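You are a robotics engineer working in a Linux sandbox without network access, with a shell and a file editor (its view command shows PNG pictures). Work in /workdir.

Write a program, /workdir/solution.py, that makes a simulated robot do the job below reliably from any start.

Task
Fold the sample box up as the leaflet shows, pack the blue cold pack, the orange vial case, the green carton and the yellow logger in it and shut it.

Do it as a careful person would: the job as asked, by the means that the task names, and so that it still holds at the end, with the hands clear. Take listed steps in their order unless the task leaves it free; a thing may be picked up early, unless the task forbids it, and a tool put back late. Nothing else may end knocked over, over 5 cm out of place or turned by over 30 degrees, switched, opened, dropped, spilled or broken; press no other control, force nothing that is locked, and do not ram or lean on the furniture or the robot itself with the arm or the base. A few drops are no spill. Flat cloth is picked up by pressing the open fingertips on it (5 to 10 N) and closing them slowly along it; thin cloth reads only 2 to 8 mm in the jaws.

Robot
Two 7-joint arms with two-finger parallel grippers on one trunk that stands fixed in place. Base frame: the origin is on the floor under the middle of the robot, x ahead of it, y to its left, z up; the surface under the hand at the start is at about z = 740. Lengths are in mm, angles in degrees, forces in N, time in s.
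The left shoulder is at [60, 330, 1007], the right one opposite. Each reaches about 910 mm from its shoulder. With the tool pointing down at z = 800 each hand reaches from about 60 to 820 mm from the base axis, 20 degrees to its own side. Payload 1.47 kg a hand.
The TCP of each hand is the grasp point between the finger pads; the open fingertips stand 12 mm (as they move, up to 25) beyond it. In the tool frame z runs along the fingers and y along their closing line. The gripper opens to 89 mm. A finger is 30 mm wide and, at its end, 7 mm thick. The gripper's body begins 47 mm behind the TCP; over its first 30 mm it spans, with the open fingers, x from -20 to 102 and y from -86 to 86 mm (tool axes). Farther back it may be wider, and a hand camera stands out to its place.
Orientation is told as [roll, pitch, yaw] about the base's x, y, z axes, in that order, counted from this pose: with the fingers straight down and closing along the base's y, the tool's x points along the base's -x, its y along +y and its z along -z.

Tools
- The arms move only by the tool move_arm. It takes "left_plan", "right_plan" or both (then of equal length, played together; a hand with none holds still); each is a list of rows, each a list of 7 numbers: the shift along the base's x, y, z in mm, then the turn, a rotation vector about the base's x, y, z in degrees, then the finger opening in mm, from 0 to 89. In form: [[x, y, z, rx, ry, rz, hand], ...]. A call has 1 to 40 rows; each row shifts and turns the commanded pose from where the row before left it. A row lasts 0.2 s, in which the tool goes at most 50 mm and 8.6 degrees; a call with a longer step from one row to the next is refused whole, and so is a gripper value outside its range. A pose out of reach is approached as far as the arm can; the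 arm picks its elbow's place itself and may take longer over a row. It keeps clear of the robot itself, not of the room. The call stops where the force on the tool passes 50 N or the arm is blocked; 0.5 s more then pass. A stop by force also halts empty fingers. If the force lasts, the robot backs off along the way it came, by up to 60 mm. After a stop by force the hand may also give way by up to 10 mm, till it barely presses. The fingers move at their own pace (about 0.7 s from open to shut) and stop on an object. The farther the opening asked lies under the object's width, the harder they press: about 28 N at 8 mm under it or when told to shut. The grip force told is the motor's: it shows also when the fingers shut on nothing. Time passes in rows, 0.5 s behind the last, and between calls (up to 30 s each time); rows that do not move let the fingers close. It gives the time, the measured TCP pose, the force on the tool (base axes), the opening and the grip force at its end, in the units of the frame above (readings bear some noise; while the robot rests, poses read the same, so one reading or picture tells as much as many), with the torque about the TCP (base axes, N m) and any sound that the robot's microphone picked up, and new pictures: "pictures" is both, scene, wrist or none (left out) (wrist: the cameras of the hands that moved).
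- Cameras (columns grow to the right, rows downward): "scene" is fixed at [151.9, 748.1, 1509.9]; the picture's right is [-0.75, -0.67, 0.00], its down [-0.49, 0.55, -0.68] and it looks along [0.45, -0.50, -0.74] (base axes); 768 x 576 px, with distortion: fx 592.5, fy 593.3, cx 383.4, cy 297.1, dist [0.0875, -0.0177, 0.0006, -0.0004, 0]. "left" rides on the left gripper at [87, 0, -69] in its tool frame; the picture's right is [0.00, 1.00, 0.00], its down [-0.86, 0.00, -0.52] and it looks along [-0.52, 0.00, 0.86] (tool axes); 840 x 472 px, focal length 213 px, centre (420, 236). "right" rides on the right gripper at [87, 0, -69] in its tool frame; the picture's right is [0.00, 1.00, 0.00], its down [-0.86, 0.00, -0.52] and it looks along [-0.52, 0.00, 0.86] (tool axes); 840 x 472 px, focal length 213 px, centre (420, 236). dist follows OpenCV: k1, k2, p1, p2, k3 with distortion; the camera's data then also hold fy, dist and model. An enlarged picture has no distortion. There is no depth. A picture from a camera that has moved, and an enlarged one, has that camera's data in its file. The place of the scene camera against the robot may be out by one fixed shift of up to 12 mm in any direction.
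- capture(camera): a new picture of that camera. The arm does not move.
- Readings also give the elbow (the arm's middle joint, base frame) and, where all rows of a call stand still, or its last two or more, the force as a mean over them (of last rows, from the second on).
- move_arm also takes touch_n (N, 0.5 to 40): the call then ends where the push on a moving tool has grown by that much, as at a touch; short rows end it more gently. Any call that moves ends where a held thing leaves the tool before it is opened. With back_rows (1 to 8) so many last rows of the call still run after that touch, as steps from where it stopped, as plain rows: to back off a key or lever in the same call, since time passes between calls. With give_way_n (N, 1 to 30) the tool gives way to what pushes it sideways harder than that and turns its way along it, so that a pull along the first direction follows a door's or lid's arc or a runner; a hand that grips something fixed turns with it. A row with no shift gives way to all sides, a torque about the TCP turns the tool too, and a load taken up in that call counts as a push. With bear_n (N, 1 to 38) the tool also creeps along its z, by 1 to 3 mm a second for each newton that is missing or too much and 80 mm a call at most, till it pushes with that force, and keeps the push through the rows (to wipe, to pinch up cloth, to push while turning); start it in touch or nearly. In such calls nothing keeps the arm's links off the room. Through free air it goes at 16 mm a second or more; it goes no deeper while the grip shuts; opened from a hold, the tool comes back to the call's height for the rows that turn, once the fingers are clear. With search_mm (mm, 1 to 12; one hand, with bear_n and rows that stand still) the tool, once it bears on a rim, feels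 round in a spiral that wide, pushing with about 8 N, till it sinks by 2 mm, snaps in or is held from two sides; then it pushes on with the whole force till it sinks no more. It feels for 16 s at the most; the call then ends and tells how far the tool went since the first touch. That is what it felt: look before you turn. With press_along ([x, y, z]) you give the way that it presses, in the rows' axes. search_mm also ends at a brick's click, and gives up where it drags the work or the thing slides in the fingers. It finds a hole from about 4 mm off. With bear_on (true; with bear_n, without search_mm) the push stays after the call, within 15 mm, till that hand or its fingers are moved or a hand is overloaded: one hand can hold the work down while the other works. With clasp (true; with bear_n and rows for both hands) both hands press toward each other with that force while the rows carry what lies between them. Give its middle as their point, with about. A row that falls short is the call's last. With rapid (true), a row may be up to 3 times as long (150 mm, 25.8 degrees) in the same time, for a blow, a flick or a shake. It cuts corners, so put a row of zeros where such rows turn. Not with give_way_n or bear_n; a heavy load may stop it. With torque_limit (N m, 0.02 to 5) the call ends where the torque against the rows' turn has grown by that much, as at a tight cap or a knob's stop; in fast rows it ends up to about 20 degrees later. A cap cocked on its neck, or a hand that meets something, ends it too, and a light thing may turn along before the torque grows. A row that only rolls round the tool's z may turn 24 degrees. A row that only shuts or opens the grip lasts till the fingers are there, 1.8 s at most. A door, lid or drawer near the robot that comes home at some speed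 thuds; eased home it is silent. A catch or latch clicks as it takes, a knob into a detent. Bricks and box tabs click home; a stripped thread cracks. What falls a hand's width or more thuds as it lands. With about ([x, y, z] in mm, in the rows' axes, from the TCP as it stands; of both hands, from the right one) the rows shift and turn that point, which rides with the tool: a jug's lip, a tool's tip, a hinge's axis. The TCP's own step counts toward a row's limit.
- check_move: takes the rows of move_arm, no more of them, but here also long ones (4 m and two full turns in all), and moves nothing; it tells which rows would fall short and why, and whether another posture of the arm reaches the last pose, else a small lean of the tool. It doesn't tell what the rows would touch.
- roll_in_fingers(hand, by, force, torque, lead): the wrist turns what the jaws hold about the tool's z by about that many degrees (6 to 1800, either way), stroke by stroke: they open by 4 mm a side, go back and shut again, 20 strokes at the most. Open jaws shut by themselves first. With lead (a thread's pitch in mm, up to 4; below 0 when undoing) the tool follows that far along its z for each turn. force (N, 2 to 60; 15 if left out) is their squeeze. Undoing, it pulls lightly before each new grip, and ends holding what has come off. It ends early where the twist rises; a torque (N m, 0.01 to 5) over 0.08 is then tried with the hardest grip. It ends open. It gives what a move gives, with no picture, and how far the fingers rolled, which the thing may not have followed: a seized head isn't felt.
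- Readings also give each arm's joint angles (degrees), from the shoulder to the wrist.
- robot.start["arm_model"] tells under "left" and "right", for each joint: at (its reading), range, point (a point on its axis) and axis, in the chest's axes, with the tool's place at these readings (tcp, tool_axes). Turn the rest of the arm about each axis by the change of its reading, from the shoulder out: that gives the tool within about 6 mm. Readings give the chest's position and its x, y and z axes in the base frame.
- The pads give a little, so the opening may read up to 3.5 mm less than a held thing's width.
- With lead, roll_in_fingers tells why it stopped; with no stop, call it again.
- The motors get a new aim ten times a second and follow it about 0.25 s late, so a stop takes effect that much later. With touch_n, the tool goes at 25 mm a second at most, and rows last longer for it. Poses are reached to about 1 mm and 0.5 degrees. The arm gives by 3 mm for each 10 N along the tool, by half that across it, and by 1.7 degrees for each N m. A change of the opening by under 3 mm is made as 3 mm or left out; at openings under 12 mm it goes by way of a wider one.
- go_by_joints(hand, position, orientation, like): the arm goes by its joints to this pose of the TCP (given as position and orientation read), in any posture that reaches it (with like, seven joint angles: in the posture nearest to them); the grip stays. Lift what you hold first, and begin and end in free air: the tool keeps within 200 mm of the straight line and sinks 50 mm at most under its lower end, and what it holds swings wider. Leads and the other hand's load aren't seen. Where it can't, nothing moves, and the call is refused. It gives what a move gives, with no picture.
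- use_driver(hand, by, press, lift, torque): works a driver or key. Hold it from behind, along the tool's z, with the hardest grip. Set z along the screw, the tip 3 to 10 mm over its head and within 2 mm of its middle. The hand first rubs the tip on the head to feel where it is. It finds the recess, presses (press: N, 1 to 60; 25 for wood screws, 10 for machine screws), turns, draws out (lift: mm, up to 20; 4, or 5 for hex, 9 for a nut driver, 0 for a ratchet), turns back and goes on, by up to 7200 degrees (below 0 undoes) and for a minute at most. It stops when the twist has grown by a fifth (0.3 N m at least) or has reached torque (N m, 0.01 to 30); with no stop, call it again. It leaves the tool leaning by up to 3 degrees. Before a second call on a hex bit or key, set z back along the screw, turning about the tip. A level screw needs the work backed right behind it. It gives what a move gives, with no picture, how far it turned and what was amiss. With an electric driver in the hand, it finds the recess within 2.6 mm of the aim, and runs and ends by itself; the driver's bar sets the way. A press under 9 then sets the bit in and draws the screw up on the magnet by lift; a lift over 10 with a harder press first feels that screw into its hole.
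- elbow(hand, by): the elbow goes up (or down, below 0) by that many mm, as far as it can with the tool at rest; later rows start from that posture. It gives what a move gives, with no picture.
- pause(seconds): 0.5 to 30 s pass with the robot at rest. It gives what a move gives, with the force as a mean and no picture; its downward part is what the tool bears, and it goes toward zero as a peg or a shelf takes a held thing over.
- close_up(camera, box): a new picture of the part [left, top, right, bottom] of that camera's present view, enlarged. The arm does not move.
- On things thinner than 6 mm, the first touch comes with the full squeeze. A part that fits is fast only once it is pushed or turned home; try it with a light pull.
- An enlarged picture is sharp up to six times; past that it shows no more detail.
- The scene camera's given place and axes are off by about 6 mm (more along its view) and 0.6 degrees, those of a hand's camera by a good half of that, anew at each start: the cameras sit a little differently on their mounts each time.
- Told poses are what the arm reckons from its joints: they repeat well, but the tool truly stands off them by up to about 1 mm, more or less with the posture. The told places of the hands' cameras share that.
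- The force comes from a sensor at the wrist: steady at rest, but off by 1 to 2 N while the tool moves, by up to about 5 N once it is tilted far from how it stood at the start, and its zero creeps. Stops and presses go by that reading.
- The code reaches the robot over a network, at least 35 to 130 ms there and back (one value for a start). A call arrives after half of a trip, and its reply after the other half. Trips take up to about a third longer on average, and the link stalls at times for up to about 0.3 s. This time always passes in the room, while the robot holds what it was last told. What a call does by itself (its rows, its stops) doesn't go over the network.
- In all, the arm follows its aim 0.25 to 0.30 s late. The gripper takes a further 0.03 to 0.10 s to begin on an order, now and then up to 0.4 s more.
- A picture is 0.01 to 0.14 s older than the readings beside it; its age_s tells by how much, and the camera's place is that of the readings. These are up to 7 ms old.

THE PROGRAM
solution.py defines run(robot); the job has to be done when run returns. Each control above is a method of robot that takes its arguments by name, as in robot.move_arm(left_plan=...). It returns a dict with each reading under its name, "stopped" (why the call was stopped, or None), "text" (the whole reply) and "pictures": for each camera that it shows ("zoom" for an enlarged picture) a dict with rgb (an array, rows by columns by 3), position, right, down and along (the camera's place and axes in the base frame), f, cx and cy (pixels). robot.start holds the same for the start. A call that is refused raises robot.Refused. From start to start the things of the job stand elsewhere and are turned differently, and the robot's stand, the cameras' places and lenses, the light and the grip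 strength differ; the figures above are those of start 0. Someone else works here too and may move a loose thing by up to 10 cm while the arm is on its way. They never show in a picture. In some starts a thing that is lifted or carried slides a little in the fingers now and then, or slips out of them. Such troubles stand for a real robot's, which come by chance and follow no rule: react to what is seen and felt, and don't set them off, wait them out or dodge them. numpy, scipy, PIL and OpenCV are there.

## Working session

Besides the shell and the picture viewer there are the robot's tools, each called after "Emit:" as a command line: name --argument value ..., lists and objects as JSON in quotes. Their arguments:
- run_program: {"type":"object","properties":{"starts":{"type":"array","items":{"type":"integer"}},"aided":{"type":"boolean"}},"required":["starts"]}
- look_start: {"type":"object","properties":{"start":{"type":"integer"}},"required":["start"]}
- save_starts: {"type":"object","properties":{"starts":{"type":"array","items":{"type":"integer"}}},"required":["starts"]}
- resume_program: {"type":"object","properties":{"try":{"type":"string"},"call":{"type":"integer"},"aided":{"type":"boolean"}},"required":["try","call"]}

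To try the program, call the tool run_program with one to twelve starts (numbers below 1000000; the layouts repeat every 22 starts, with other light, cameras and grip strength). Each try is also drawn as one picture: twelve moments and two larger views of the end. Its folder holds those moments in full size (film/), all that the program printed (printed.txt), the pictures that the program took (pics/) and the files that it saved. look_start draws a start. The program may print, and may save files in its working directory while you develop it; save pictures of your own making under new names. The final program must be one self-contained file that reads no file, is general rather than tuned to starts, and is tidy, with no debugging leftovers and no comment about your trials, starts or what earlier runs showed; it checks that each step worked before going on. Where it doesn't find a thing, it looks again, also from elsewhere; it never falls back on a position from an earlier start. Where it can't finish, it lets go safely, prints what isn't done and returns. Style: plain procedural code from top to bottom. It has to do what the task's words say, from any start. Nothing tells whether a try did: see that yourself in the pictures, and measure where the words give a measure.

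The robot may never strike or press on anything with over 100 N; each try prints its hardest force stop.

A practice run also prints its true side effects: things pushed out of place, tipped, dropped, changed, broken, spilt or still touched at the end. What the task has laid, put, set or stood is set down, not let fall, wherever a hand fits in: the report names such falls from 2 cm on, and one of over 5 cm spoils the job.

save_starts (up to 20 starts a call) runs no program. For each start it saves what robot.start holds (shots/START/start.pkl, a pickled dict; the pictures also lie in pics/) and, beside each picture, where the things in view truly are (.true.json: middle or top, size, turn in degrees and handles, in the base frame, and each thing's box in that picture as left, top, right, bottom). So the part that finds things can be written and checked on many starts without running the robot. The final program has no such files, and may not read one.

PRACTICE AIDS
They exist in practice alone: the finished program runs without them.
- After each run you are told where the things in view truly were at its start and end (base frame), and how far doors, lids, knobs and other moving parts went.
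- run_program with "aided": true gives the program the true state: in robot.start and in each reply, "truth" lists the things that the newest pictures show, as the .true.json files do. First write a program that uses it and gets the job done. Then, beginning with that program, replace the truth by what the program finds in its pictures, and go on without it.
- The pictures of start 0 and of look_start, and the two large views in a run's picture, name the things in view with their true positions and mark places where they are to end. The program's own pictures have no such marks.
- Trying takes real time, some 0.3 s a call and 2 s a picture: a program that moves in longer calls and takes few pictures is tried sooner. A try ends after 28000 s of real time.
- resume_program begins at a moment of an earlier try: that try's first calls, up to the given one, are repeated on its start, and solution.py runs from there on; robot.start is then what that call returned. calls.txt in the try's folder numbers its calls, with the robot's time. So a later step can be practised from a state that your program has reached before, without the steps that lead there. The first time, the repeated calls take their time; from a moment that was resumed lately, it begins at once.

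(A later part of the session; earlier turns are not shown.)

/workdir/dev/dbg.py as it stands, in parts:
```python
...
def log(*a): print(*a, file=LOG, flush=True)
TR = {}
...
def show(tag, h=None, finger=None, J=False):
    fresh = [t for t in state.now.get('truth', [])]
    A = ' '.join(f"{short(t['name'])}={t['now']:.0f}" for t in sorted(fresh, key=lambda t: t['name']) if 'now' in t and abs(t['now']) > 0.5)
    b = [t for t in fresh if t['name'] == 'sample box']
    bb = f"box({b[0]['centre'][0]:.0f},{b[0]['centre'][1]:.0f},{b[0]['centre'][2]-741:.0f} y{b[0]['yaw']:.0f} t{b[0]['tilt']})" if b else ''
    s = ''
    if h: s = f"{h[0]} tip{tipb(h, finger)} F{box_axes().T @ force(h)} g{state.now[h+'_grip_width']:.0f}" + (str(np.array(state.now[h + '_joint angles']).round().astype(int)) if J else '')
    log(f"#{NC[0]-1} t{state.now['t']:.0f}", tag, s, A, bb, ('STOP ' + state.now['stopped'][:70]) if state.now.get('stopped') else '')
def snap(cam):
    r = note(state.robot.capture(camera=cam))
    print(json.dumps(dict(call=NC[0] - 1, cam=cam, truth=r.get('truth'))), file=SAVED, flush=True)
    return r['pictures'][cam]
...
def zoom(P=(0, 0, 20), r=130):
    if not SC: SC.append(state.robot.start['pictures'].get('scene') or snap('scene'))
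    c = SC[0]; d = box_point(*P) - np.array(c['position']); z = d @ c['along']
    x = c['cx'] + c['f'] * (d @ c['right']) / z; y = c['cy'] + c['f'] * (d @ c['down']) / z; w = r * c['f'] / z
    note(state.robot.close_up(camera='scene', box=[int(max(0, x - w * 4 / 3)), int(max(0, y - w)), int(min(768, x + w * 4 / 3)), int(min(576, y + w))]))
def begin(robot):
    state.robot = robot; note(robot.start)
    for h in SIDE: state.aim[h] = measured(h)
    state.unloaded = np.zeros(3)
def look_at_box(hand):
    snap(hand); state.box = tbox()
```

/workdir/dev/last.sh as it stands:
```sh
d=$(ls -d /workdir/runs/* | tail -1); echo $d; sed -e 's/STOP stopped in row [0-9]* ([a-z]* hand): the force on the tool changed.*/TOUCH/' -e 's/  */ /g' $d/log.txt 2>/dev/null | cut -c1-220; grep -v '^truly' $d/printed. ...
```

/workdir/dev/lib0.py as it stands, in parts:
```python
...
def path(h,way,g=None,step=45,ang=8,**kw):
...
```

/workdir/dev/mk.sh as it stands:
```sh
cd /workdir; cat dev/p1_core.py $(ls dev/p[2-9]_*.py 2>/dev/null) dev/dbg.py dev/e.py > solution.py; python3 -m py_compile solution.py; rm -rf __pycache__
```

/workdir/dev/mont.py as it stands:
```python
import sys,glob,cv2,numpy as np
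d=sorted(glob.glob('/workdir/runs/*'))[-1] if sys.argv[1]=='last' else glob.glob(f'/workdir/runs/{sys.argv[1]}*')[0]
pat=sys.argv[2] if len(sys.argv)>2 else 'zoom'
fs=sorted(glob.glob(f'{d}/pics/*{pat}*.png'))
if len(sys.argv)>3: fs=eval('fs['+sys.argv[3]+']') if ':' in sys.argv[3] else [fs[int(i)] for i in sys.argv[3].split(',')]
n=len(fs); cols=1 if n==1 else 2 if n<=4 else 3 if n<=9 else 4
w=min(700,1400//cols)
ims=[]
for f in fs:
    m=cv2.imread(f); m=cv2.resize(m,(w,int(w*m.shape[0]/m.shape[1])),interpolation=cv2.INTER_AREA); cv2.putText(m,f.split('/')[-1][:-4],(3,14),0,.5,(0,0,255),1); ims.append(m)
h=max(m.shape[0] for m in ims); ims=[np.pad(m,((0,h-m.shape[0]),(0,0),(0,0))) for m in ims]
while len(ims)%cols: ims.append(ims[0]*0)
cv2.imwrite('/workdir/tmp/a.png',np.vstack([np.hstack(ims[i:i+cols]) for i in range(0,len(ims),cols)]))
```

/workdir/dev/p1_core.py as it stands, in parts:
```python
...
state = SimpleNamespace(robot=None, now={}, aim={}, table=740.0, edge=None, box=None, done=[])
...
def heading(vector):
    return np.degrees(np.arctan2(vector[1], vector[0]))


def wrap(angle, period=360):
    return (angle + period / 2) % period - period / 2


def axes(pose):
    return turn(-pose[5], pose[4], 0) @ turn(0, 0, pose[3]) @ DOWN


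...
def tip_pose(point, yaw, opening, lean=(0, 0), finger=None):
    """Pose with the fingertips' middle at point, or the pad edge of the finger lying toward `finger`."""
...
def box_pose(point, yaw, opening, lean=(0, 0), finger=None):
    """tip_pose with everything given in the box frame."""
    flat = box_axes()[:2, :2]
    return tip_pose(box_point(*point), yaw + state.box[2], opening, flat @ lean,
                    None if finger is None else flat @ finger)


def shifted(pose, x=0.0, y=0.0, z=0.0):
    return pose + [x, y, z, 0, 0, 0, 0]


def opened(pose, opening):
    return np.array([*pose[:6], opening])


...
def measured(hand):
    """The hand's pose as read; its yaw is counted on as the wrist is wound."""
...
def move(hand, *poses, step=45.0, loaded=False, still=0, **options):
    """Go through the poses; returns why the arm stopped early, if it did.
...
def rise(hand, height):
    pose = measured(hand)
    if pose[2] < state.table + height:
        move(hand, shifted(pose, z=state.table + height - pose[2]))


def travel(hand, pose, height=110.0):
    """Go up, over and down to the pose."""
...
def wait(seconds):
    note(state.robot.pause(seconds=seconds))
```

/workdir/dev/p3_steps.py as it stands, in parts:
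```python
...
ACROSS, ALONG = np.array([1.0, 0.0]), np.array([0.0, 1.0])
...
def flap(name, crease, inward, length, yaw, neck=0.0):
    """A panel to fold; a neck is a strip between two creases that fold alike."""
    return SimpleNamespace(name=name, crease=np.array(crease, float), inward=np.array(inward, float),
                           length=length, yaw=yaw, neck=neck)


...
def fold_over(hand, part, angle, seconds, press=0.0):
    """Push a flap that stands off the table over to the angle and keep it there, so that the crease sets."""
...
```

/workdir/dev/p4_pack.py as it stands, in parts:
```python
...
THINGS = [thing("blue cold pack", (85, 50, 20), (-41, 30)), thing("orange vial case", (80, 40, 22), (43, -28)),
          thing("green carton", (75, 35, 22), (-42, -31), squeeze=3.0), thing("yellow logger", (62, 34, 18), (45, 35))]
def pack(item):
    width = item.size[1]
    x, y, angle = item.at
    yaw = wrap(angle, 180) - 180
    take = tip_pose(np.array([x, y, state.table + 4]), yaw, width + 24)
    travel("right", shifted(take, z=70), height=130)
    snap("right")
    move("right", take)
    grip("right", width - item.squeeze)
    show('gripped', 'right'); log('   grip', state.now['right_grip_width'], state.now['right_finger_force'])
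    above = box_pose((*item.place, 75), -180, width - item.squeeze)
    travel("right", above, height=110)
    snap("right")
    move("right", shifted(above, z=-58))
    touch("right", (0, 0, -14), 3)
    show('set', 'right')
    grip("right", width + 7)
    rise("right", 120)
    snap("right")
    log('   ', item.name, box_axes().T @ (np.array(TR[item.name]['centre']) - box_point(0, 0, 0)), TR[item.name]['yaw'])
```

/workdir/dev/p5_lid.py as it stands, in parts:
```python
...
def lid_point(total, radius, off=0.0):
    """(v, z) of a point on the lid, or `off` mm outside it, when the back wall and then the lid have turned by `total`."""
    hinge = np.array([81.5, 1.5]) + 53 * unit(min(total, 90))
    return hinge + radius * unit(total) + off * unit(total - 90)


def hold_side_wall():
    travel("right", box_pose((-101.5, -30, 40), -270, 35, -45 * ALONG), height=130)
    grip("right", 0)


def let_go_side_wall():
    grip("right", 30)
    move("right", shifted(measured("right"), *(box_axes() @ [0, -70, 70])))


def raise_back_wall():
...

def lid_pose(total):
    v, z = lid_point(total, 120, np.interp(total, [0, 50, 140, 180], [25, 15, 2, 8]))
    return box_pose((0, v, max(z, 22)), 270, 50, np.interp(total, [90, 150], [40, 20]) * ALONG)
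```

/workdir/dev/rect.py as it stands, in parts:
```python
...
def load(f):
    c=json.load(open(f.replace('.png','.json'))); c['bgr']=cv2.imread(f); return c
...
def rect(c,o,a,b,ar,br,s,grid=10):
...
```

View /workdir/tmp/a.png

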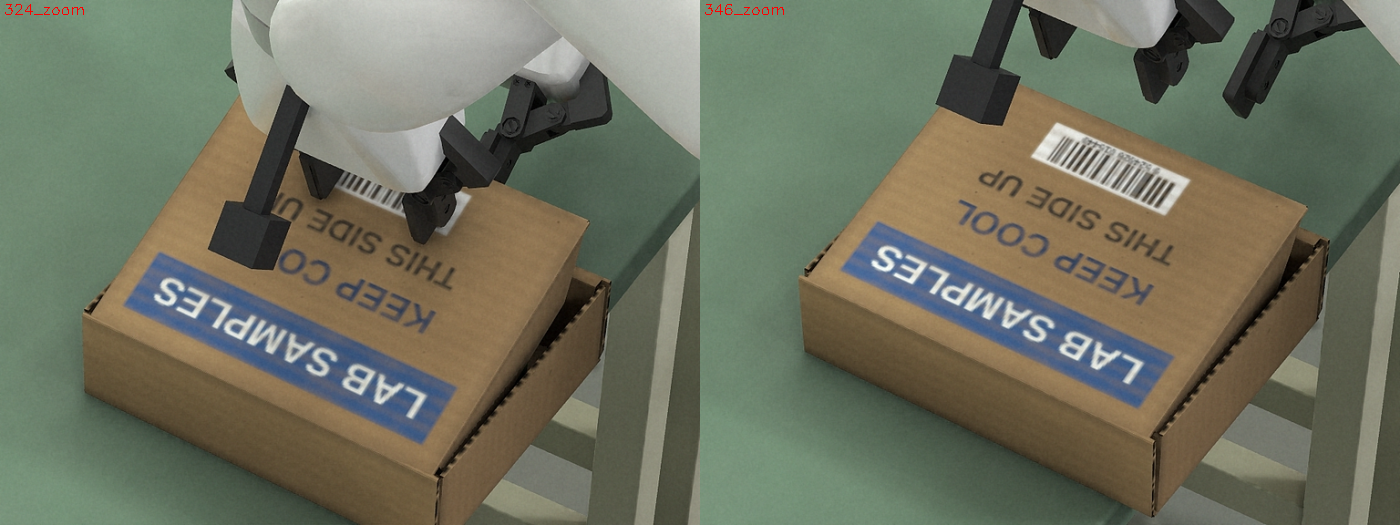

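```bash
cd /workdir
python3 - <<'EOF'
s=open('dev/p5_lid.py').read()
s=s[:s.index("def lid_pose")]+'''def lid_pose(total):
    """The open hand behind the lid, with the flap between its fingers."""
    radius = np.interp(total, [90, 156], [131, 112])
    off = 1.5 + 22 * np.tan(np.radians(max(0, 50 - total)))
    lean = np.interp(total, [50, 90, 156], [40, 30, -20])
    return box_pose((0, *lid_point(total, radius, off)), 180, 89, lean * ALONG, ALONG)


def tuck_pose(total, v, z, opening=89):
    """The front pad's edge at (v, z) while the back finger rests on the lid."""
    points = np.array([lid_point(total, radius, 1.5) for radius in np.arange(30, 150, 0.5)]) - [v, z]
    back = points[np.argmin(abs(np.linalg.norm(points, axis=1) - opening))]
    return box_pose((0, v, z), 180, opening, -heading(back) * ALONG, -ALONG)
'''
open('dev/p5_lid.py','w').write(s)
s=open('dev/p4_pack.py').read()
s=s.replace("take = tip_pose(np.array([x, y, state.table + 4]), yaw, width + 24)","take = opened(tip_pose(np.array([x, y, state.table + 4]), yaw, width), width + 24)")
open('dev/p4_pack.py','w').write(s)
EOF
cat > dev/e.py <<'EOF'
def titem(item):
    t = TR[item.name]; item.at = (*t['centre'][:2], t['yaw'] + (90 if t['size'][0] < t['size'][1] else 0))
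def run(robot):
    begin(robot); look_at_box('right'); log(state.box)
    part = flap("flap", (0, 288), -ALONG, 43, 180)
    move('left', shifted(measured('left'), y=34), step=12)
    fold_over('left', part, 118, 3)
    look_at_box('left'); show('flap done', 'left')
    rise('right', 130); look_at_box('right')
    raise_back_wall()
    travel('left', tip_pose([480, 420, 980], 180, 89))
    look_at_box('right'); show('raised')
    travel('right', tip_pose([600, -150, 950], -180, 89)); snap('right'); snap('scene')
    for item in THINGS:
        titem(item); pack(item)
    look_at_box('right'); show('packed')
    hold_side_wall()
    start = lid_pose(22)
    travel('left', shifted(start, *(-70 * axes(start)[:, 2])), height=240)
    move('left', start, *[lid_pose(t) for t in np.arange(25, 61, 5)], still=2); show('push', 'left', ALONG, J=True); zoom((0, 100, 100), 200)
    move('left', *[lid_pose(t) for t in np.arange(65, 126, 5)], still=2); show('push', 'left', ALONG, J=True)
    let_go_side_wall(); move('right', shifted(measured('right'), -20, -60, 0)); look_at_box('right'); show('R off')
    move('left', *[lid_pose(t) for t in np.linspace(128, 156, 8)], still=2); look_at_box('right'); show('push', 'left', -ALONG, J=True)
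    zoom((0, -20, 60), 130)
    for total, v, z in ((156, -85, 66), (156, -66, 62), (162, -66, 60), (168, -67, 59), (172, -76, 60), (177, -85, 60)):
        move('left', tuck_pose(total, v, z), step=6, still=2); snap('right'); show('tuck', 'left', -ALONG)
        if total in (162,): zoom((0, -20, 60), 130)
    move('left', box_pose((0, -50, 60), 180, 89, -0 * ALONG, ALONG), step=10, still=2); snap('right'); show('front', 'left', ALONG)
    move('left', still=6, bear_n=15, press_along=[0, 0, -1]); snap('right'); show('press', 'left', ALONG)
    wait(20)
    down = measured('left')
    for z in (10, 100):
        why = move('left', shifted(down, z=z), step=15, still=3); wait(1); snap('right'); show('up %d' % z, 'left')
    wait(20); snap('right'); show('later'); zoom((0, 0, 50), 130)
EOF
sh dev/mk.sh
```

```text
(no output)
```

Emit:
resume_program --try "026_start2" --call 183 --aided true

```text
start 2: the program ran to its end; ended at 567 s after 111 calls; force stops 3, the hardest at 65 N; side effects: sendout flap is still touched; picture: runs/032_start2/film.png
truly, at the start (base frame, mm): sample box middle [575.0, 99.0, 741.0], turned 14.0 degrees; blue cold pack middle [610.0, -240.0, 750.0], turned -127.0 degrees; sample box inside top [575.0, 101.0, 743.0], turned 14.0 degrees; orange vial case middle [466.0, -117.0, 751.0], turned 153.0 degrees; green carton middle [722.0, -162.0, 751.0], turned -172.0 degrees; yellow logger middle [777.0, -251.0, 749.0], turned -8.0 degrees; sample box left back ear middle [425.0, 173.0, 741.0], turned to 0.0 degrees (shut 90.0, open 0.0); sample box left side middle [451.0, 69.0, 741.0], turned to 0.0 degrees (shut 90.0, open 0.0); sample box back wall middle [550.0, 204.0, 741.0], turned to -0.0 degrees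 (shut 90.0, open 0.0); sample box left lid wing middle [410.0, 280.0, 741.0], turned to 0.0 degrees (shut 90.0, open 0.0); sample box lid middle [525.0, 304.0, 741.0], turned to -0.0 degrees (shut 90.0, open 0.0); sample box left front ear middle [477.0, -36.0, 741.0], turned to -0.0 degrees (shut 90.0, open 0.0); sample box front wall middle [601.0, -6.0, 741.0], turned to -0.0 degrees (shut 90.0, open 0.0); sample box wall top middle [609.0, -35.0, 741.0], turned to -0.0 degrees (shut 90.0, open 0.0); sample box right back ear middle [674.0, 234.0, 741.0], turned to 0.0 degrees (shut 90.0, open 0.0); sample box lid flap middle [501.0, 400.0, 741.0], turned to 0.0 degrees (shut 90.0, open 0.0)
truly, at the end (base frame, mm): sample box middle [534.0, 10.0, 741.0], turned 0.0 degrees; blue cold pack middle [493.0, 51.0, 753.0], turned -179.0 degrees; sample box inside top [534.0, 11.0, 743.0], turned 0.0 degrees; green carton middle [491.0, -18.0, 754.0], turned -180.0 degrees; yellow logger middle [577.0, 53.0, 752.0], turned -91.0 degrees; sample box lid flap middle [534.0, 28.0, 930.0], turned to 54.6 degrees (shut 90.0, open 0.0); sample box lid middle [534.0, 83.0, 857.0], turned to 54.0 degrees (shut 90.0, open 0.0); sample box wall top middle [534.0, -69.0, 795.0], turned to 88.2 degrees (shut 90.0, open 0.0); sample box left lid wing middle [439.0, 63.0, 851.0], turned to 96.8 degrees (shut 90.0, open 0.0); sample box left side middle [432.0, 10.0, 768.0], turned to 90.1 degrees (shut 90.0, open 0.0); sample box right lid wing middle [629.0, 63.0, 851.0], turned to 94.0 degrees (shut 90.0, open 0.0); sample box inner wall middle [534.0, -65.0, 769.0], turned to 91.0 degrees (shut 90.0, open 0.0); sample box front wall middle [533.0, -72.0, 768.0], turned to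 89.5 degrees (shut 90.0, open 0.0); sample box right side middle [636.0, 10.0, 768.0], turned to 89.1 degrees (shut 90.0, open 0.0); sample box left back ear middle [462.0, 88.0, 768.0], turned to 90.1 degrees (shut 90.0, open 0.0); sample box back wall middle [534.0, 104.0, 765.0], turned to 61.8 degrees (shut 90.0, open 0.0)
truly, parts that move: sample box left back ear turns from 90 (shut) to 0 (open) degrees: 0 at the start, 0 to 97.7 on the way, 90.1 at the end; sample box left side turns from 90 (shut) to 0 (open) degrees: 0 at the start, 0 to 91.2 on the way, 90.1 at the end; sample box back wall turns from 90 (shut) to 0 (open) degrees: -0 at the start, -0.1 to 90.8 on the way, 61.8 at the end; sample box left lid wing turns from 90 (shut) to 0 (open) degrees: 0 at the start, 0 to 98.3 on the way, 96.8 at the end; sample box lid turns from 90 (shut) to 0 (open) degrees: -0 at the start, -0.4 to 84.8 on the way, 54 at the end; sample box left front ear turns from 90 (shut) to 0 (open) degrees: -0 at the start, -0 to 89.6 on the way, 89.6 at the end; sample box front wall turns from 90 (shut) to 0 (open) degrees: -0 at the start, -0 to 89.5 on the way, 89.5 at the end; sample box wall top turns from 90 (shut) to 0 (open) degrees: -0 at the start, -0 to 88.3 on the way, 88.2 at the end
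```

```bash
cd /workdir && sh dev/last.sh | sed 's/fwall=90 //; s/inner=91 //; s/wall top=88 //; s/[LR][bf]ear=9. //g; s/[LR]side=[89]. //g' | grep -v 'grip\|set r'; python3 dev/mont.py last "zoom" -4:; tail -1 $(ls -d runs/* | tail -1)/calls.txt
```

```text
/workdir/runs/032_start2
[509. 74. -0.4]
#3 t372 over l tip[ 1. 278. 30.] F[-0.1 3.9 2.2] g30 Lwing=98 flap=110 Rwing=97 box(509,74,1 y0 t0) 
#6 t378 flap done l tip[ -0.1 287.7 89.9] F[-0.2 0.2 -0.5] g30 Lwing=98 flap=63 Rwing=97 box(509,74,1 y0 t0) 
#13 t394 lifted l tip[ 94.5 73.3 158.7] F[-0.2 2.2 5.2] g6 bwall=74 Lwing=98 lid=11 flap=63 Rwing=94 box(504,62,3 y-2 t2) 
#22 t411 raised Lwing=98 flap=63 Rwing=95 box(502,67,0 y0 t0) 
 blue cold pack [-41. 31. 13.] -180.0
 orange vial case [ 43. -28. 14.] -180.0
 green carton [-41. -31. 14.] 180.0
 yellow logger [41. 34. 12.] -90.0
#70 t480 packed bwall=31 flap=63 Rwing=95 box(502,67,0 y0 t0) 
#74 t492 push l tip[ 0.8 174.4 160.5] F[-0.1 0.5 -0.5] g89[ 14 0 -15 127 44 62 -26] bwall=58 Lwing=98 lid=4 flap=63 Rwing=95 box(501,66,1 y0 t0) 
#77 t497 push l tip[ 0.1 13.6 153.9] F[0.6 0.7 1. ] g89[ 33 13 -1 111 4 54 30] bwall=90 Lwing=98 lid=34 flap=63 Rwing=95 box(501,66,1 y0 t0) 
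#81 t500 R off bwall=90 Lwing=98 lid=34 flap=63 Rwing=95 box(501,65,0 y0 t0) 
#83 t503 push l tip[ -0. -101.7 70.4] F[-0.2 0.1 0.7] g89[ 47 34 -5 91 -13 70 48] bwall=90 Lwing=98 lid=65 flap=63 Rwing=95 box(501,63,0 y0 t0) 
#86 t505 tuck l tip[ 0.1 -85.2 66.3] F[-0.7 0.1 0.8] g89 bwall=90 Lwing=98 lid=65 flap=63 Rwing=95 box(501,63,0 y0 t0) 
#88 t507 tuck l tip[ 1.9 -70.4 69. ] F[ 0.1 -4.7 12. ] g90 bwall=85 Lbear=89 Lwing=98 lid=70 flap=60 Rwing=95 box(503,75,0 y0 t0) 
#90 t509 tuck l tip[ 3.1 -59.6 66. ] F[-3. 3.6 26.7] g91 bwall=87 Lbear=89 Lwing=97 lid=85 flap=58 Rbear=89 Rwing=94 box(504,78,23 y0 t16) 
#93 t510 tuck l tip[ 13.6 -61.5 72.4] F[-0.2 0.6 1.8] g89 bwall=86 Lbear=89 Lwing=97 lid=69 flap=59 Rwing=94 box(512,86,0 y2 t0) 
#95 t513 tuck l tip[ 19.3 -79.1 82.4] F[-4.5 7.2 37. ] g92 bwall=91 Lwing=97 lid=63 flap=54 Rwing=94 box(517,76,0 y2 t0) 
#97 t514 tuck l tip[ 26.5 -77.8 85. ] F[-0.9 2.8 3.5] g90 bwall=87 Lwing=97 lid=65 flap=54 Rwing=94 box(532,67,0 y2 t0) 
#99 t516 front l tip[ 29.2 -47.1 103. ] F[0.4 0.2 2.5] g89 Lwing=97 lid=63 flap=47 Rwing=94 box(534,13,0 y0 t0) 
#101 t518 press l tip[ 27.5 -53.2 99.9] F[-3.6 1.3 13.1] g91 Lwing=97 lid=66 flap=44 Rwing=94 box(533,11,0 y0 t0) 
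#105 t542 up 10 l tip[ 28.9 -97.2 99.9] F[0.6 1.5 5.2] g90 Lwing=97 lid=64 flap=45 Rwing=94 box(534,11,0 y0 t0) 
#108 t546 up 100 l tip[ 27.9 -98.8 191.7] F[-0.1 -0.2 -0.2] g89 Lwing=97 lid=54 flap=55 Rwing=94 box(534,10,0 y0 t0) 
#110 t567 later Lwing=97 lid=54 flap=55 Rwing=94 box(534,10,0 y0 t0) 
294 567.4 s close_up
```

View /workdir/tmp/a.png

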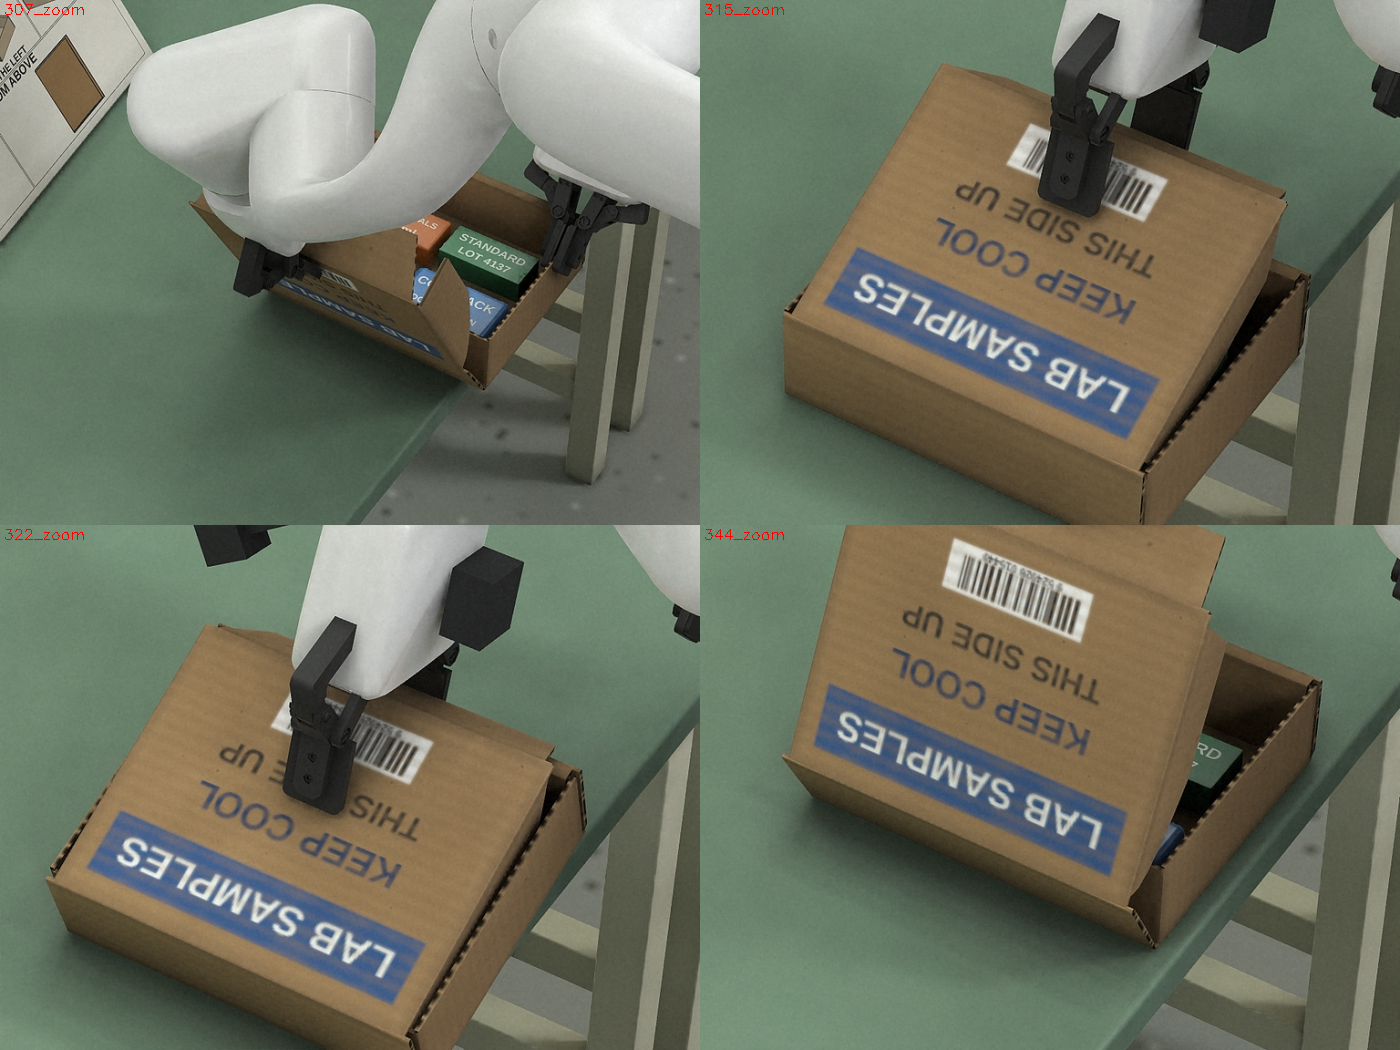

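```bash
cd /workdir
python3 - <<'EOF'
s=open('dev/p5_lid.py').read()
s=s[:s.index("def lid_pose")]+'''def lid_pose(total):
    """The left hand pushing the lid; toward the end it turns so that its other finger backs the back wall."""
    if total < 145:
        v, z = lid_point(total, np.interp(total, [128, 145], [120, 80]), np.interp(total, [0, 50, 120, 145], [25, 15, 4, 1.5]))
        return box_pose((0, v, max(z, 22)), np.interp(total, [70, 120], [270, 180]), np.interp(total, [100, 125], [20, 89]),
                        40 * ALONG, ACROSS - ALONG)
    behind = np.array([84.0, 42.0])
    points = np.array([lid_point(total, radius, 1.5) for radius in np.arange(60, 100, 0.2)]) - behind
    front = points[np.argmin(abs(np.linalg.norm(points, axis=1) - 89))]
    return box_pose((0, *behind), 180, 89, wrap(180 - heading(front)) * ALONG, ALONG)


def tuck_pose(v, z, lean):
    return box_pose((0, v, z), -270, 50, -lean * ALONG)
'''
open('dev/p5_lid.py','w').write(s)
EOF
cat > dev/e.py <<'EOF'
def run(robot):
    begin(robot); look_at_box('right'); log(state.box)
    hold_side_wall()
    travel('left', shifted(lid_pose(15), y=70), height=240)
    move('left', *[lid_pose(t) for t in np.arange(15, 129, 4)], still=2); show('push', 'left', -ALONG, J=True)
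    let_go_side_wall(); look_at_box('right'); show('R off')
    move('left', *[lid_pose(t) for t in np.linspace(131, 160, 11)], still=2); look_at_box('right'); show('push', 'left', ALONG, J=True)
    travel('right', tuck_pose(-122, 72, 0), height=95); show('ready', 'right', J=True)
    zoom((0, -20, 60), 130)
    for v, z, lean in ((-105, 67, 0), (-93, 61, 5), (-80, 60, 14)):
        move('right', tuck_pose(v, z, lean), step=6, still=2); snap('right'); show('tuck', 'right')
    zoom((0, -20, 60), 130)
    move('left', *[lid_pose(t) for t in (162, 164, 166, 167)], still=2); snap('right'); show('push', 'left', ALONG)
    move('right', tuck_pose(-110, 70, 14), tuck_pose(-150, 100, 30)); snap('right'); show('R back', 'left', ALONG)
    move('left', *[lid_pose(t) for t in np.arange(170, 181, 2.5)], still=2); snap('right'); show('push', 'left', ALONG)
    move('left', still=6, bear_n=15, press_along=[0, 0, -1]); snap('right'); show('press', 'left', ALONG)
    wait(20)
    down = measured('left')
    for z in (10, 100):
        why = move('left', shifted(down, y=4, z=z), step=15, still=3); wait(1); snap('right'); show('up %d' % z, 'left')
    wait(20); snap('right'); show('later'); zoom((0, 0, 50), 130)
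EOF
sh dev/mk.sh
```

```text
(no output)
```

Emit:
resume_program --try "032_start2" --call 253 --aided true

```text
start 2: the program ran to its end; ended at 570 s after 38 calls; force stops 0; side effects: none; picture: runs/033_start2/film.png
truly, at the start (base frame, mm): sample box middle [575.0, 99.0, 741.0], turned 14.0 degrees; blue cold pack middle [610.0, -240.0, 750.0], turned -127.0 degrees; sample box inside top [575.0, 101.0, 743.0], turned 14.0 degrees; orange vial case middle [466.0, -117.0, 751.0], turned 153.0 degrees; green carton middle [722.0, -162.0, 751.0], turned -172.0 degrees; yellow logger middle [777.0, -251.0, 749.0], turned -8.0 degrees; sample box left back ear middle [425.0, 173.0, 741.0], turned to 0.0 degrees (shut 90.0, open 0.0); sample box left side middle [451.0, 69.0, 741.0], turned to 0.0 degrees (shut 90.0, open 0.0); sample box back wall middle [550.0, 204.0, 741.0], turned to -0.0 degrees (shut 90.0, open 0.0); sample box left lid wing middle [410.0, 280.0, 741.0], turned to 0.0 degrees (shut 90.0, open 0.0); sample box lid middle [525.0, 304.0, 741.0], turned to -0.0 degrees (shut 90.0, open 0.0); sample box left front ear middle [477.0, -36.0, 741.0], turned to -0.0 degrees (shut 90.0, open 0.0); sample box front wall middle [601.0, -6.0, 741.0], turned to -0.0 degrees (shut 90.0, open 0.0); sample box wall top middle [609.0, -35.0, 741.0], turned to -0.0 degrees (shut 90.0, open 0.0); sample box right back ear middle [674.0, 234.0, 741.0], turned to 0.0 degrees (shut 90.0, open 0.0); sample box lid flap middle [501.0, 400.0, 741.0], turned to 0.0 degrees (shut 90.0, open 0.0)
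truly, at the end (base frame, mm): sample box middle [502.0, 60.0, 741.0], turned -1.0 degrees; sample box wall top middle [502.0, -18.0, 795.0], turned to 88.3 degrees (shut 90.0, open 0.0); sample box front wall middle [502.0, -22.0, 768.0], turned to 89.5 degrees (shut 90.0, open 0.0); sample box lid middle [503.0, 66.0, 791.0], turned to 93.7 degrees (shut 90.0, open 0.0); sample box inner wall middle [502.0, -15.0, 769.0], turned to 90.9 degrees (shut 90.0, open 0.0); sample box lid flap middle [502.0, -10.0, 766.0], turned to 86.3 degrees (shut 90.0, open 0.0); sample box back wall middle [503.0, 142.0, 768.0], turned to 88.8 degrees (shut 90.0, open 0.0); sample box left back ear middle [431.0, 139.0, 768.0], turned to 89.6 degrees (shut 90.0, open 0.0); sample box left lid wing middle [408.0, 65.0, 771.0], turned to 98.1 degrees (shut 90.0, open 0.0); sample box right lid wing middle [598.0, 63.0, 771.0], turned to 94.8 degrees (shut 90.0, open 0.0); sample box right side middle [604.0, 59.0, 768.0], turned to 89.6 degrees (shut 90.0, open 0.0); sample box left side middle [401.0, 61.0, 768.0], turned to 90.2 degrees (shut 90.0, open 0.0); leaflet middle [925.0, 175.0, 873.0], turned -81.0 degrees
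truly, parts that move: sample box left back ear turns from 90 (shut) to 0 (open) degrees: 0 at the start, 0 to 92 on the way, 89.6 at the end; sample box left side turns from 90 (shut) to 0 (open) degrees: 0 at the start, 0 to 91.2 on the way, 90.2 at the end; sample box back wall turns from 90 (shut) to 0 (open) degrees: -0 at the start, -0.1 to 90.5 on the way, 88.8 at the end; sample box left lid wing turns from 90 (shut) to 0 (open) degrees: 0 at the start, 0 to 98.3 on the way, 98.1 at the end; sample box lid turns from 90 (shut) to 0 (open) degrees: -0 at the start, -0.4 to 93.7 on the way, 93.7 at the end; sample box left front ear turns from 90 (shut) to 0 (open) degrees: -0 at the start, -0 to -0 on the way, -0 at the end; sample box front wall turns from 90 (shut) to 0 (open) degrees: -0 at the start, -0 to 89.5 on the way, 89.5 at the end; sample box wall top turns from 90 (shut) to 0 (open) degrees: -0 at the start, -0 to 88.3 on the way, 88.3 at the end
```

```bash
cd /workdir && sh dev/last.sh | sed 's/fwall=90 //; s/inner=91 //; s/wall top=88 //; s/[LR][bf]ear=9. //g; s/[LR]side=[89]. //g' | grep -v 'grip\|set r'; python3 dev/mont.py last "zoom" -3:; tail -1 $(ls -d runs/* | tail -1)/calls.txt
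```

```text
/workdir/runs/033_start2
[502. 67. 0.]
#5 t499 push l tip[ -0.2 12.4 153.3] F[-0.2 1.4 0.4] g89[ 16 9 -5 129 58 50 -30] bwall=90 Lwing=98 lid=35 flap=63 Rwing=95 box(501,65,1 y0 t0) 
#8 t501 R off bwall=90 Lwing=98 lid=35 flap=63 Rwing=95 box(501,64,0 y0 t0) 
#10 t505 push l tip[-0.5 86.2 41.8] F[-0.1 0.1 1.1] g89[ 26 15 -8 129 51 38 -23] bwall=90 Lwing=98 lid=68 flap=61 Rwing=95 box(501,61,0 y0 t0) 
#11 t507 ready r tip[ 0.1 -121.4 72.5] F[ 0. -0.2 0.2] g50[ 36 19 -4 116 2 45 120] bwall=90 Lwing=98 lid=68 flap=61 Rwing=95 box(501,61,0 y0 t0) 
#15 t509 tuck r tip[ 0. -105.6 67.1] F[-0.1 -1.6 -0.5] g50 bwall=90 Lwing=98 lid=68 flap=72 Rwing=95 box(501,61,0 y0 t0) 
#17 t510 tuck r tip[ 0.1 -93.4 61.2] F[ 0.8 -1.9 -1.1] g50 bwall=88 Lwing=98 lid=69 flap=87 Rwing=95 box(502,61,0 y0 t0) 
#19 t512 tuck r tip[ 0. -79.7 59.1] F[ 1.6 -2.5 -2.4] g50 bwall=85 Lwing=98 lid=71 flap=98 Rwing=95 box(502,61,0 y0 t0) 
#22 t514 push l tip[ 0.5 85.3 41.2] F[-0.7 2.5 4.7] g90 bwall=88 Lwing=98 lid=78 flap=107 Rwing=95 box(502,61,0 y-1 t0) 
#24 t516 R back l tip[-0.7 84.4 39.5] F[1.1 1.3 2.3] g90 bwall=88 fwall=89 Lwing=98 lid=80 flap=95 Rwing=95 box(502,60,0 y-1 t0) 
#26 t518 push l tip[ 0.9 84.6 41.8] F[-0.2 0.8 0.8] g89 bwall=90 Lwing=98 lid=90 flap=90 Rwing=95 box(502,60,0 y-1 t0) 
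#28 t520 press l tip[ 1.7 82.6 35.1] F[-5. 1.9 15.9] g90 bwall=90 Lwing=98 lid=93 flap=87 Rwing=95 box(502,60,0 y-1 t0) 
#32 t544 up 10 l tip[ 0.2 44.1 44.7] F[-0. 0.3 1.7] g89 bwall=89 Lwing=98 lid=94 flap=86 Rwing=95 box(502,60,0 y-1 t0) 
#35 t548 up 100 l tip[ 2.3 42.2 141.7] F[-0.1 -0.2 -0.1] g89 bwall=89 Lwing=98 lid=94 flap=86 Rwing=95 box(502,60,0 y-1 t0) 
#37 t569 later bwall=89 Lwing=98 lid=94 flap=86 Rwing=95 box(502,60,0 y-1 t0) 
291 569.5 s close_up
```

View /workdir/tmp/a.png

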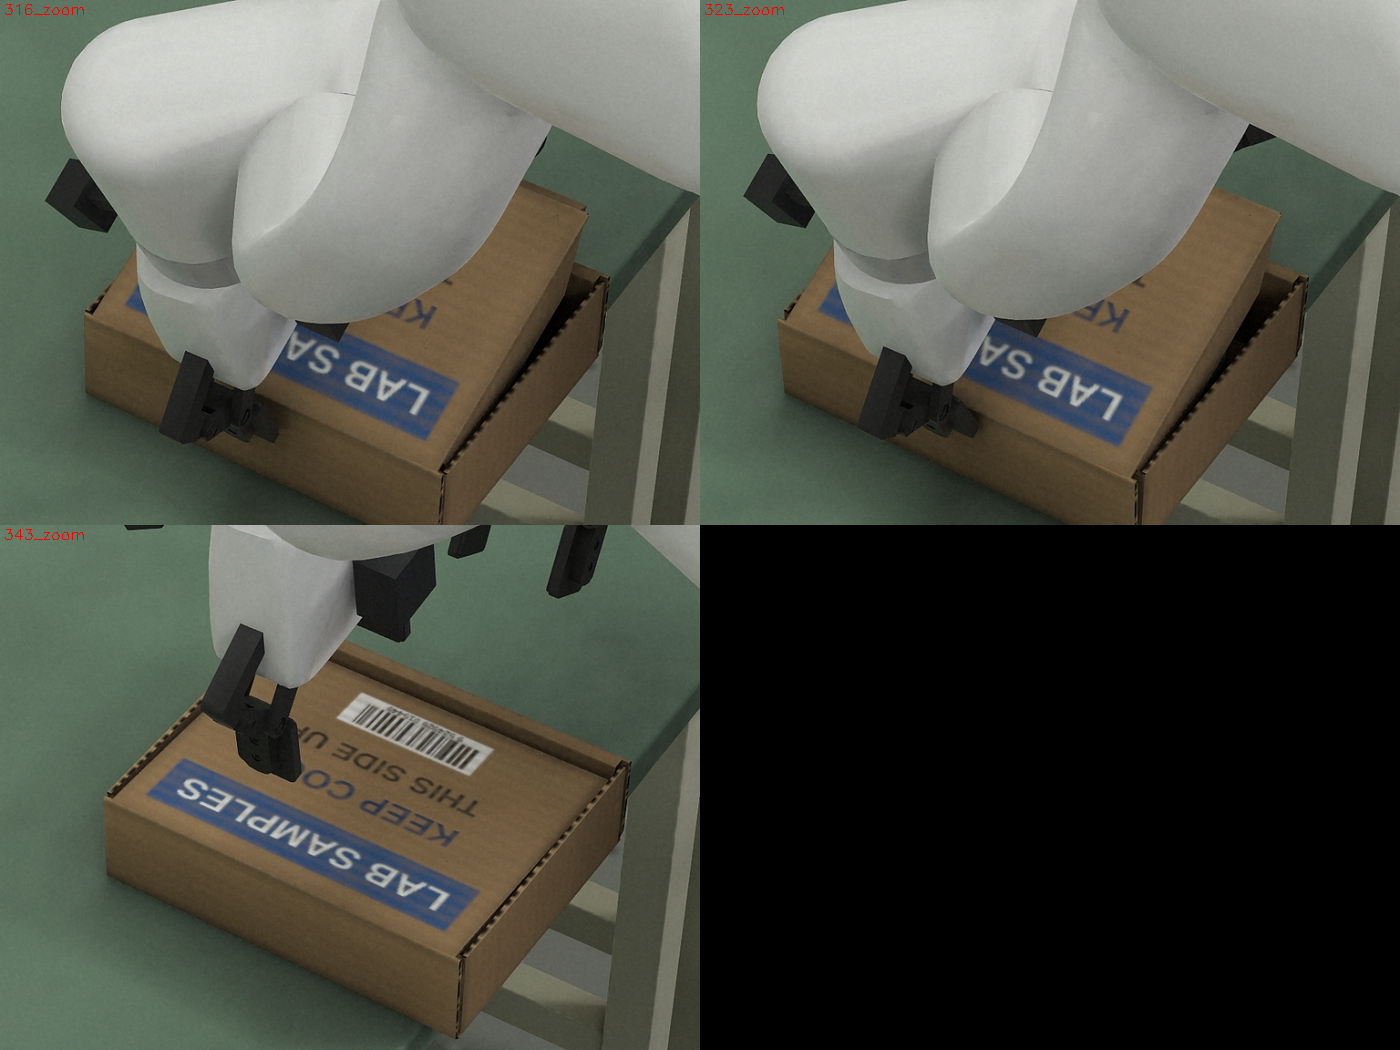

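```bash
cd /workdir && cp dev/e.py dev/e_lid033.py
python3 - <<'EOF'
import json,glob,numpy as np
for s in range(20):
    T={}
    for f in glob.glob(f'shots/{s}/pics/*.true.json'):
        for t in json.load(open(f))['things']: T[t['name']]=t
    b=T['sample box']; o=f"{s:2d} box({b['centre'][0]:.0f},{b['centre'][1]:.0f},{b['yaw']:.0f})"
    if 'leaflet' in T: l=T['leaflet']; o+=f" leaf({l['centre'][0]:.0f},{l['centre'][1]:.0f},{l['yaw']:.0f})"
    for n in ('blue cold pack','orange vial case','green carton','yellow logger'):
        t=T.get(n)
        if not t: o+=' ?'; continue
        a=t['yaw']+(90 if t['size'][0]<t['size'][1] else 0); x,y=t['centre'][:2]
        d=np.hypot(x-60,y+330); az=np.degrees(np.arctan2(y+330,x-60))
        o+=f" {n[0]}({x:.0f},{y:.0f}"+(f" d{d:.0f} r{(a-az+90)%180-90:.0f}" if d>715 else '')+')'
    print(o, [n for n in T if not n.startswith('sample') and n not in('leaflet','blue cold pack','orange vial case','green carton','yellow logger')])
print(T.get('leaflet'))
EOF
```

```text
 0 box(603,249,14) b(544,-255) o(453,-21) g(608,-47) y(711,16 d737 r-50) []
 1 box(634,112,21) b(660,-182) o(542,-132) g(480,-244) y(550,-245) []
 2 box(575,99,14) b(610,-240) o(466,-117) g(722,-162) y(777,-251 d721 r76) []
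 3 box(503,209,8) b(540,-72) o(736,-145) g(419,-120) y(466,-248) []
 4 box(542,142,-6) b(798,-50 d789 r-57) o(607,-126) g(440,-171) y(495,-304) []
 5 box(613,224,36) b(447,39) o(512,-199) g(469,-68) y(583,-95) []
 6 box(602,100,-9) b(828,-143 d790 r14) o(685,-290) g(605,-155) y(840,-252 d784 r22) []
 7 box(563,126,142) b(679,-302) o(547,-218) g(697,-182) y(490,-370) []
 8 box(478,212,36) b(482,-88) o(522,-257) g(400,-224) y(579,-121) []
 9 box(533,197,3) b(535,-140) o(677,-252) g(734,-71 d722 r73) y(482,-61) []
10 box(598,76,-5) b(768,-186 d722 r24) o(507,-241) g(631,-201) y(538,-358) []
11 box(650,103,34) b(496,-368) o(490,-168) g(783,-328 d723 r20) y(721,-183) []
12 box(644,158,12) b(471,-207) o(582,-134) g(674,-107) y(719,-210) []
13 box(614,238,6) b(632,-161) o(637,-349) g(784,-194 d737 r-5) y(604,-51) []
14 box(596,205,24) b(560,-101) o(777,-74 d761 r26) g(457,-140) y(673,-67) []
15 box(618,61,14) b(573,-275) o(832,-109 d803 r37) g(712,-212) y(678,-340) []
16 box(579,56,-31) b(673,-195) o(776,-221 d724 r-4) g(776,-100 d752 r-90) y(524,-207) []
17 box(562,330,0) b(593,0) o(475,-64) g(747,14 d768 r-62) y(715,-94) []
18 box(639,51,29) b(565,-183) o(515,-317) g(734,-221) y(616,-257) []
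19 box(496,255,-2) b(653,-217) o(599,-128) g(547,-43) y(797,-39 d792 r9) []
None
```

```bash
cd /workdir && python3 - <<'EOF'
import sys; sys.path.insert(0,'dev')
from rect import *
ims=[]
for s in range(20):
    c=load(f'shots/{s}/pics/000_scene.png')
    # x up, y left
    im=rect(c,[0,0,740],[0,-1,0],[-1,0,0],(-800,600),(-1150,-250),0.25,grid=100)
    cv2.putText(im,str(s),(160,215),0,.7,(255,255,255),2); ims.append(im)
cv2.imwrite('tmp/a.png',np.vstack([np.hstack(ims[i:i+4]) for i in range(0,20,4)]))
EOF
```

```text
(no output)
```

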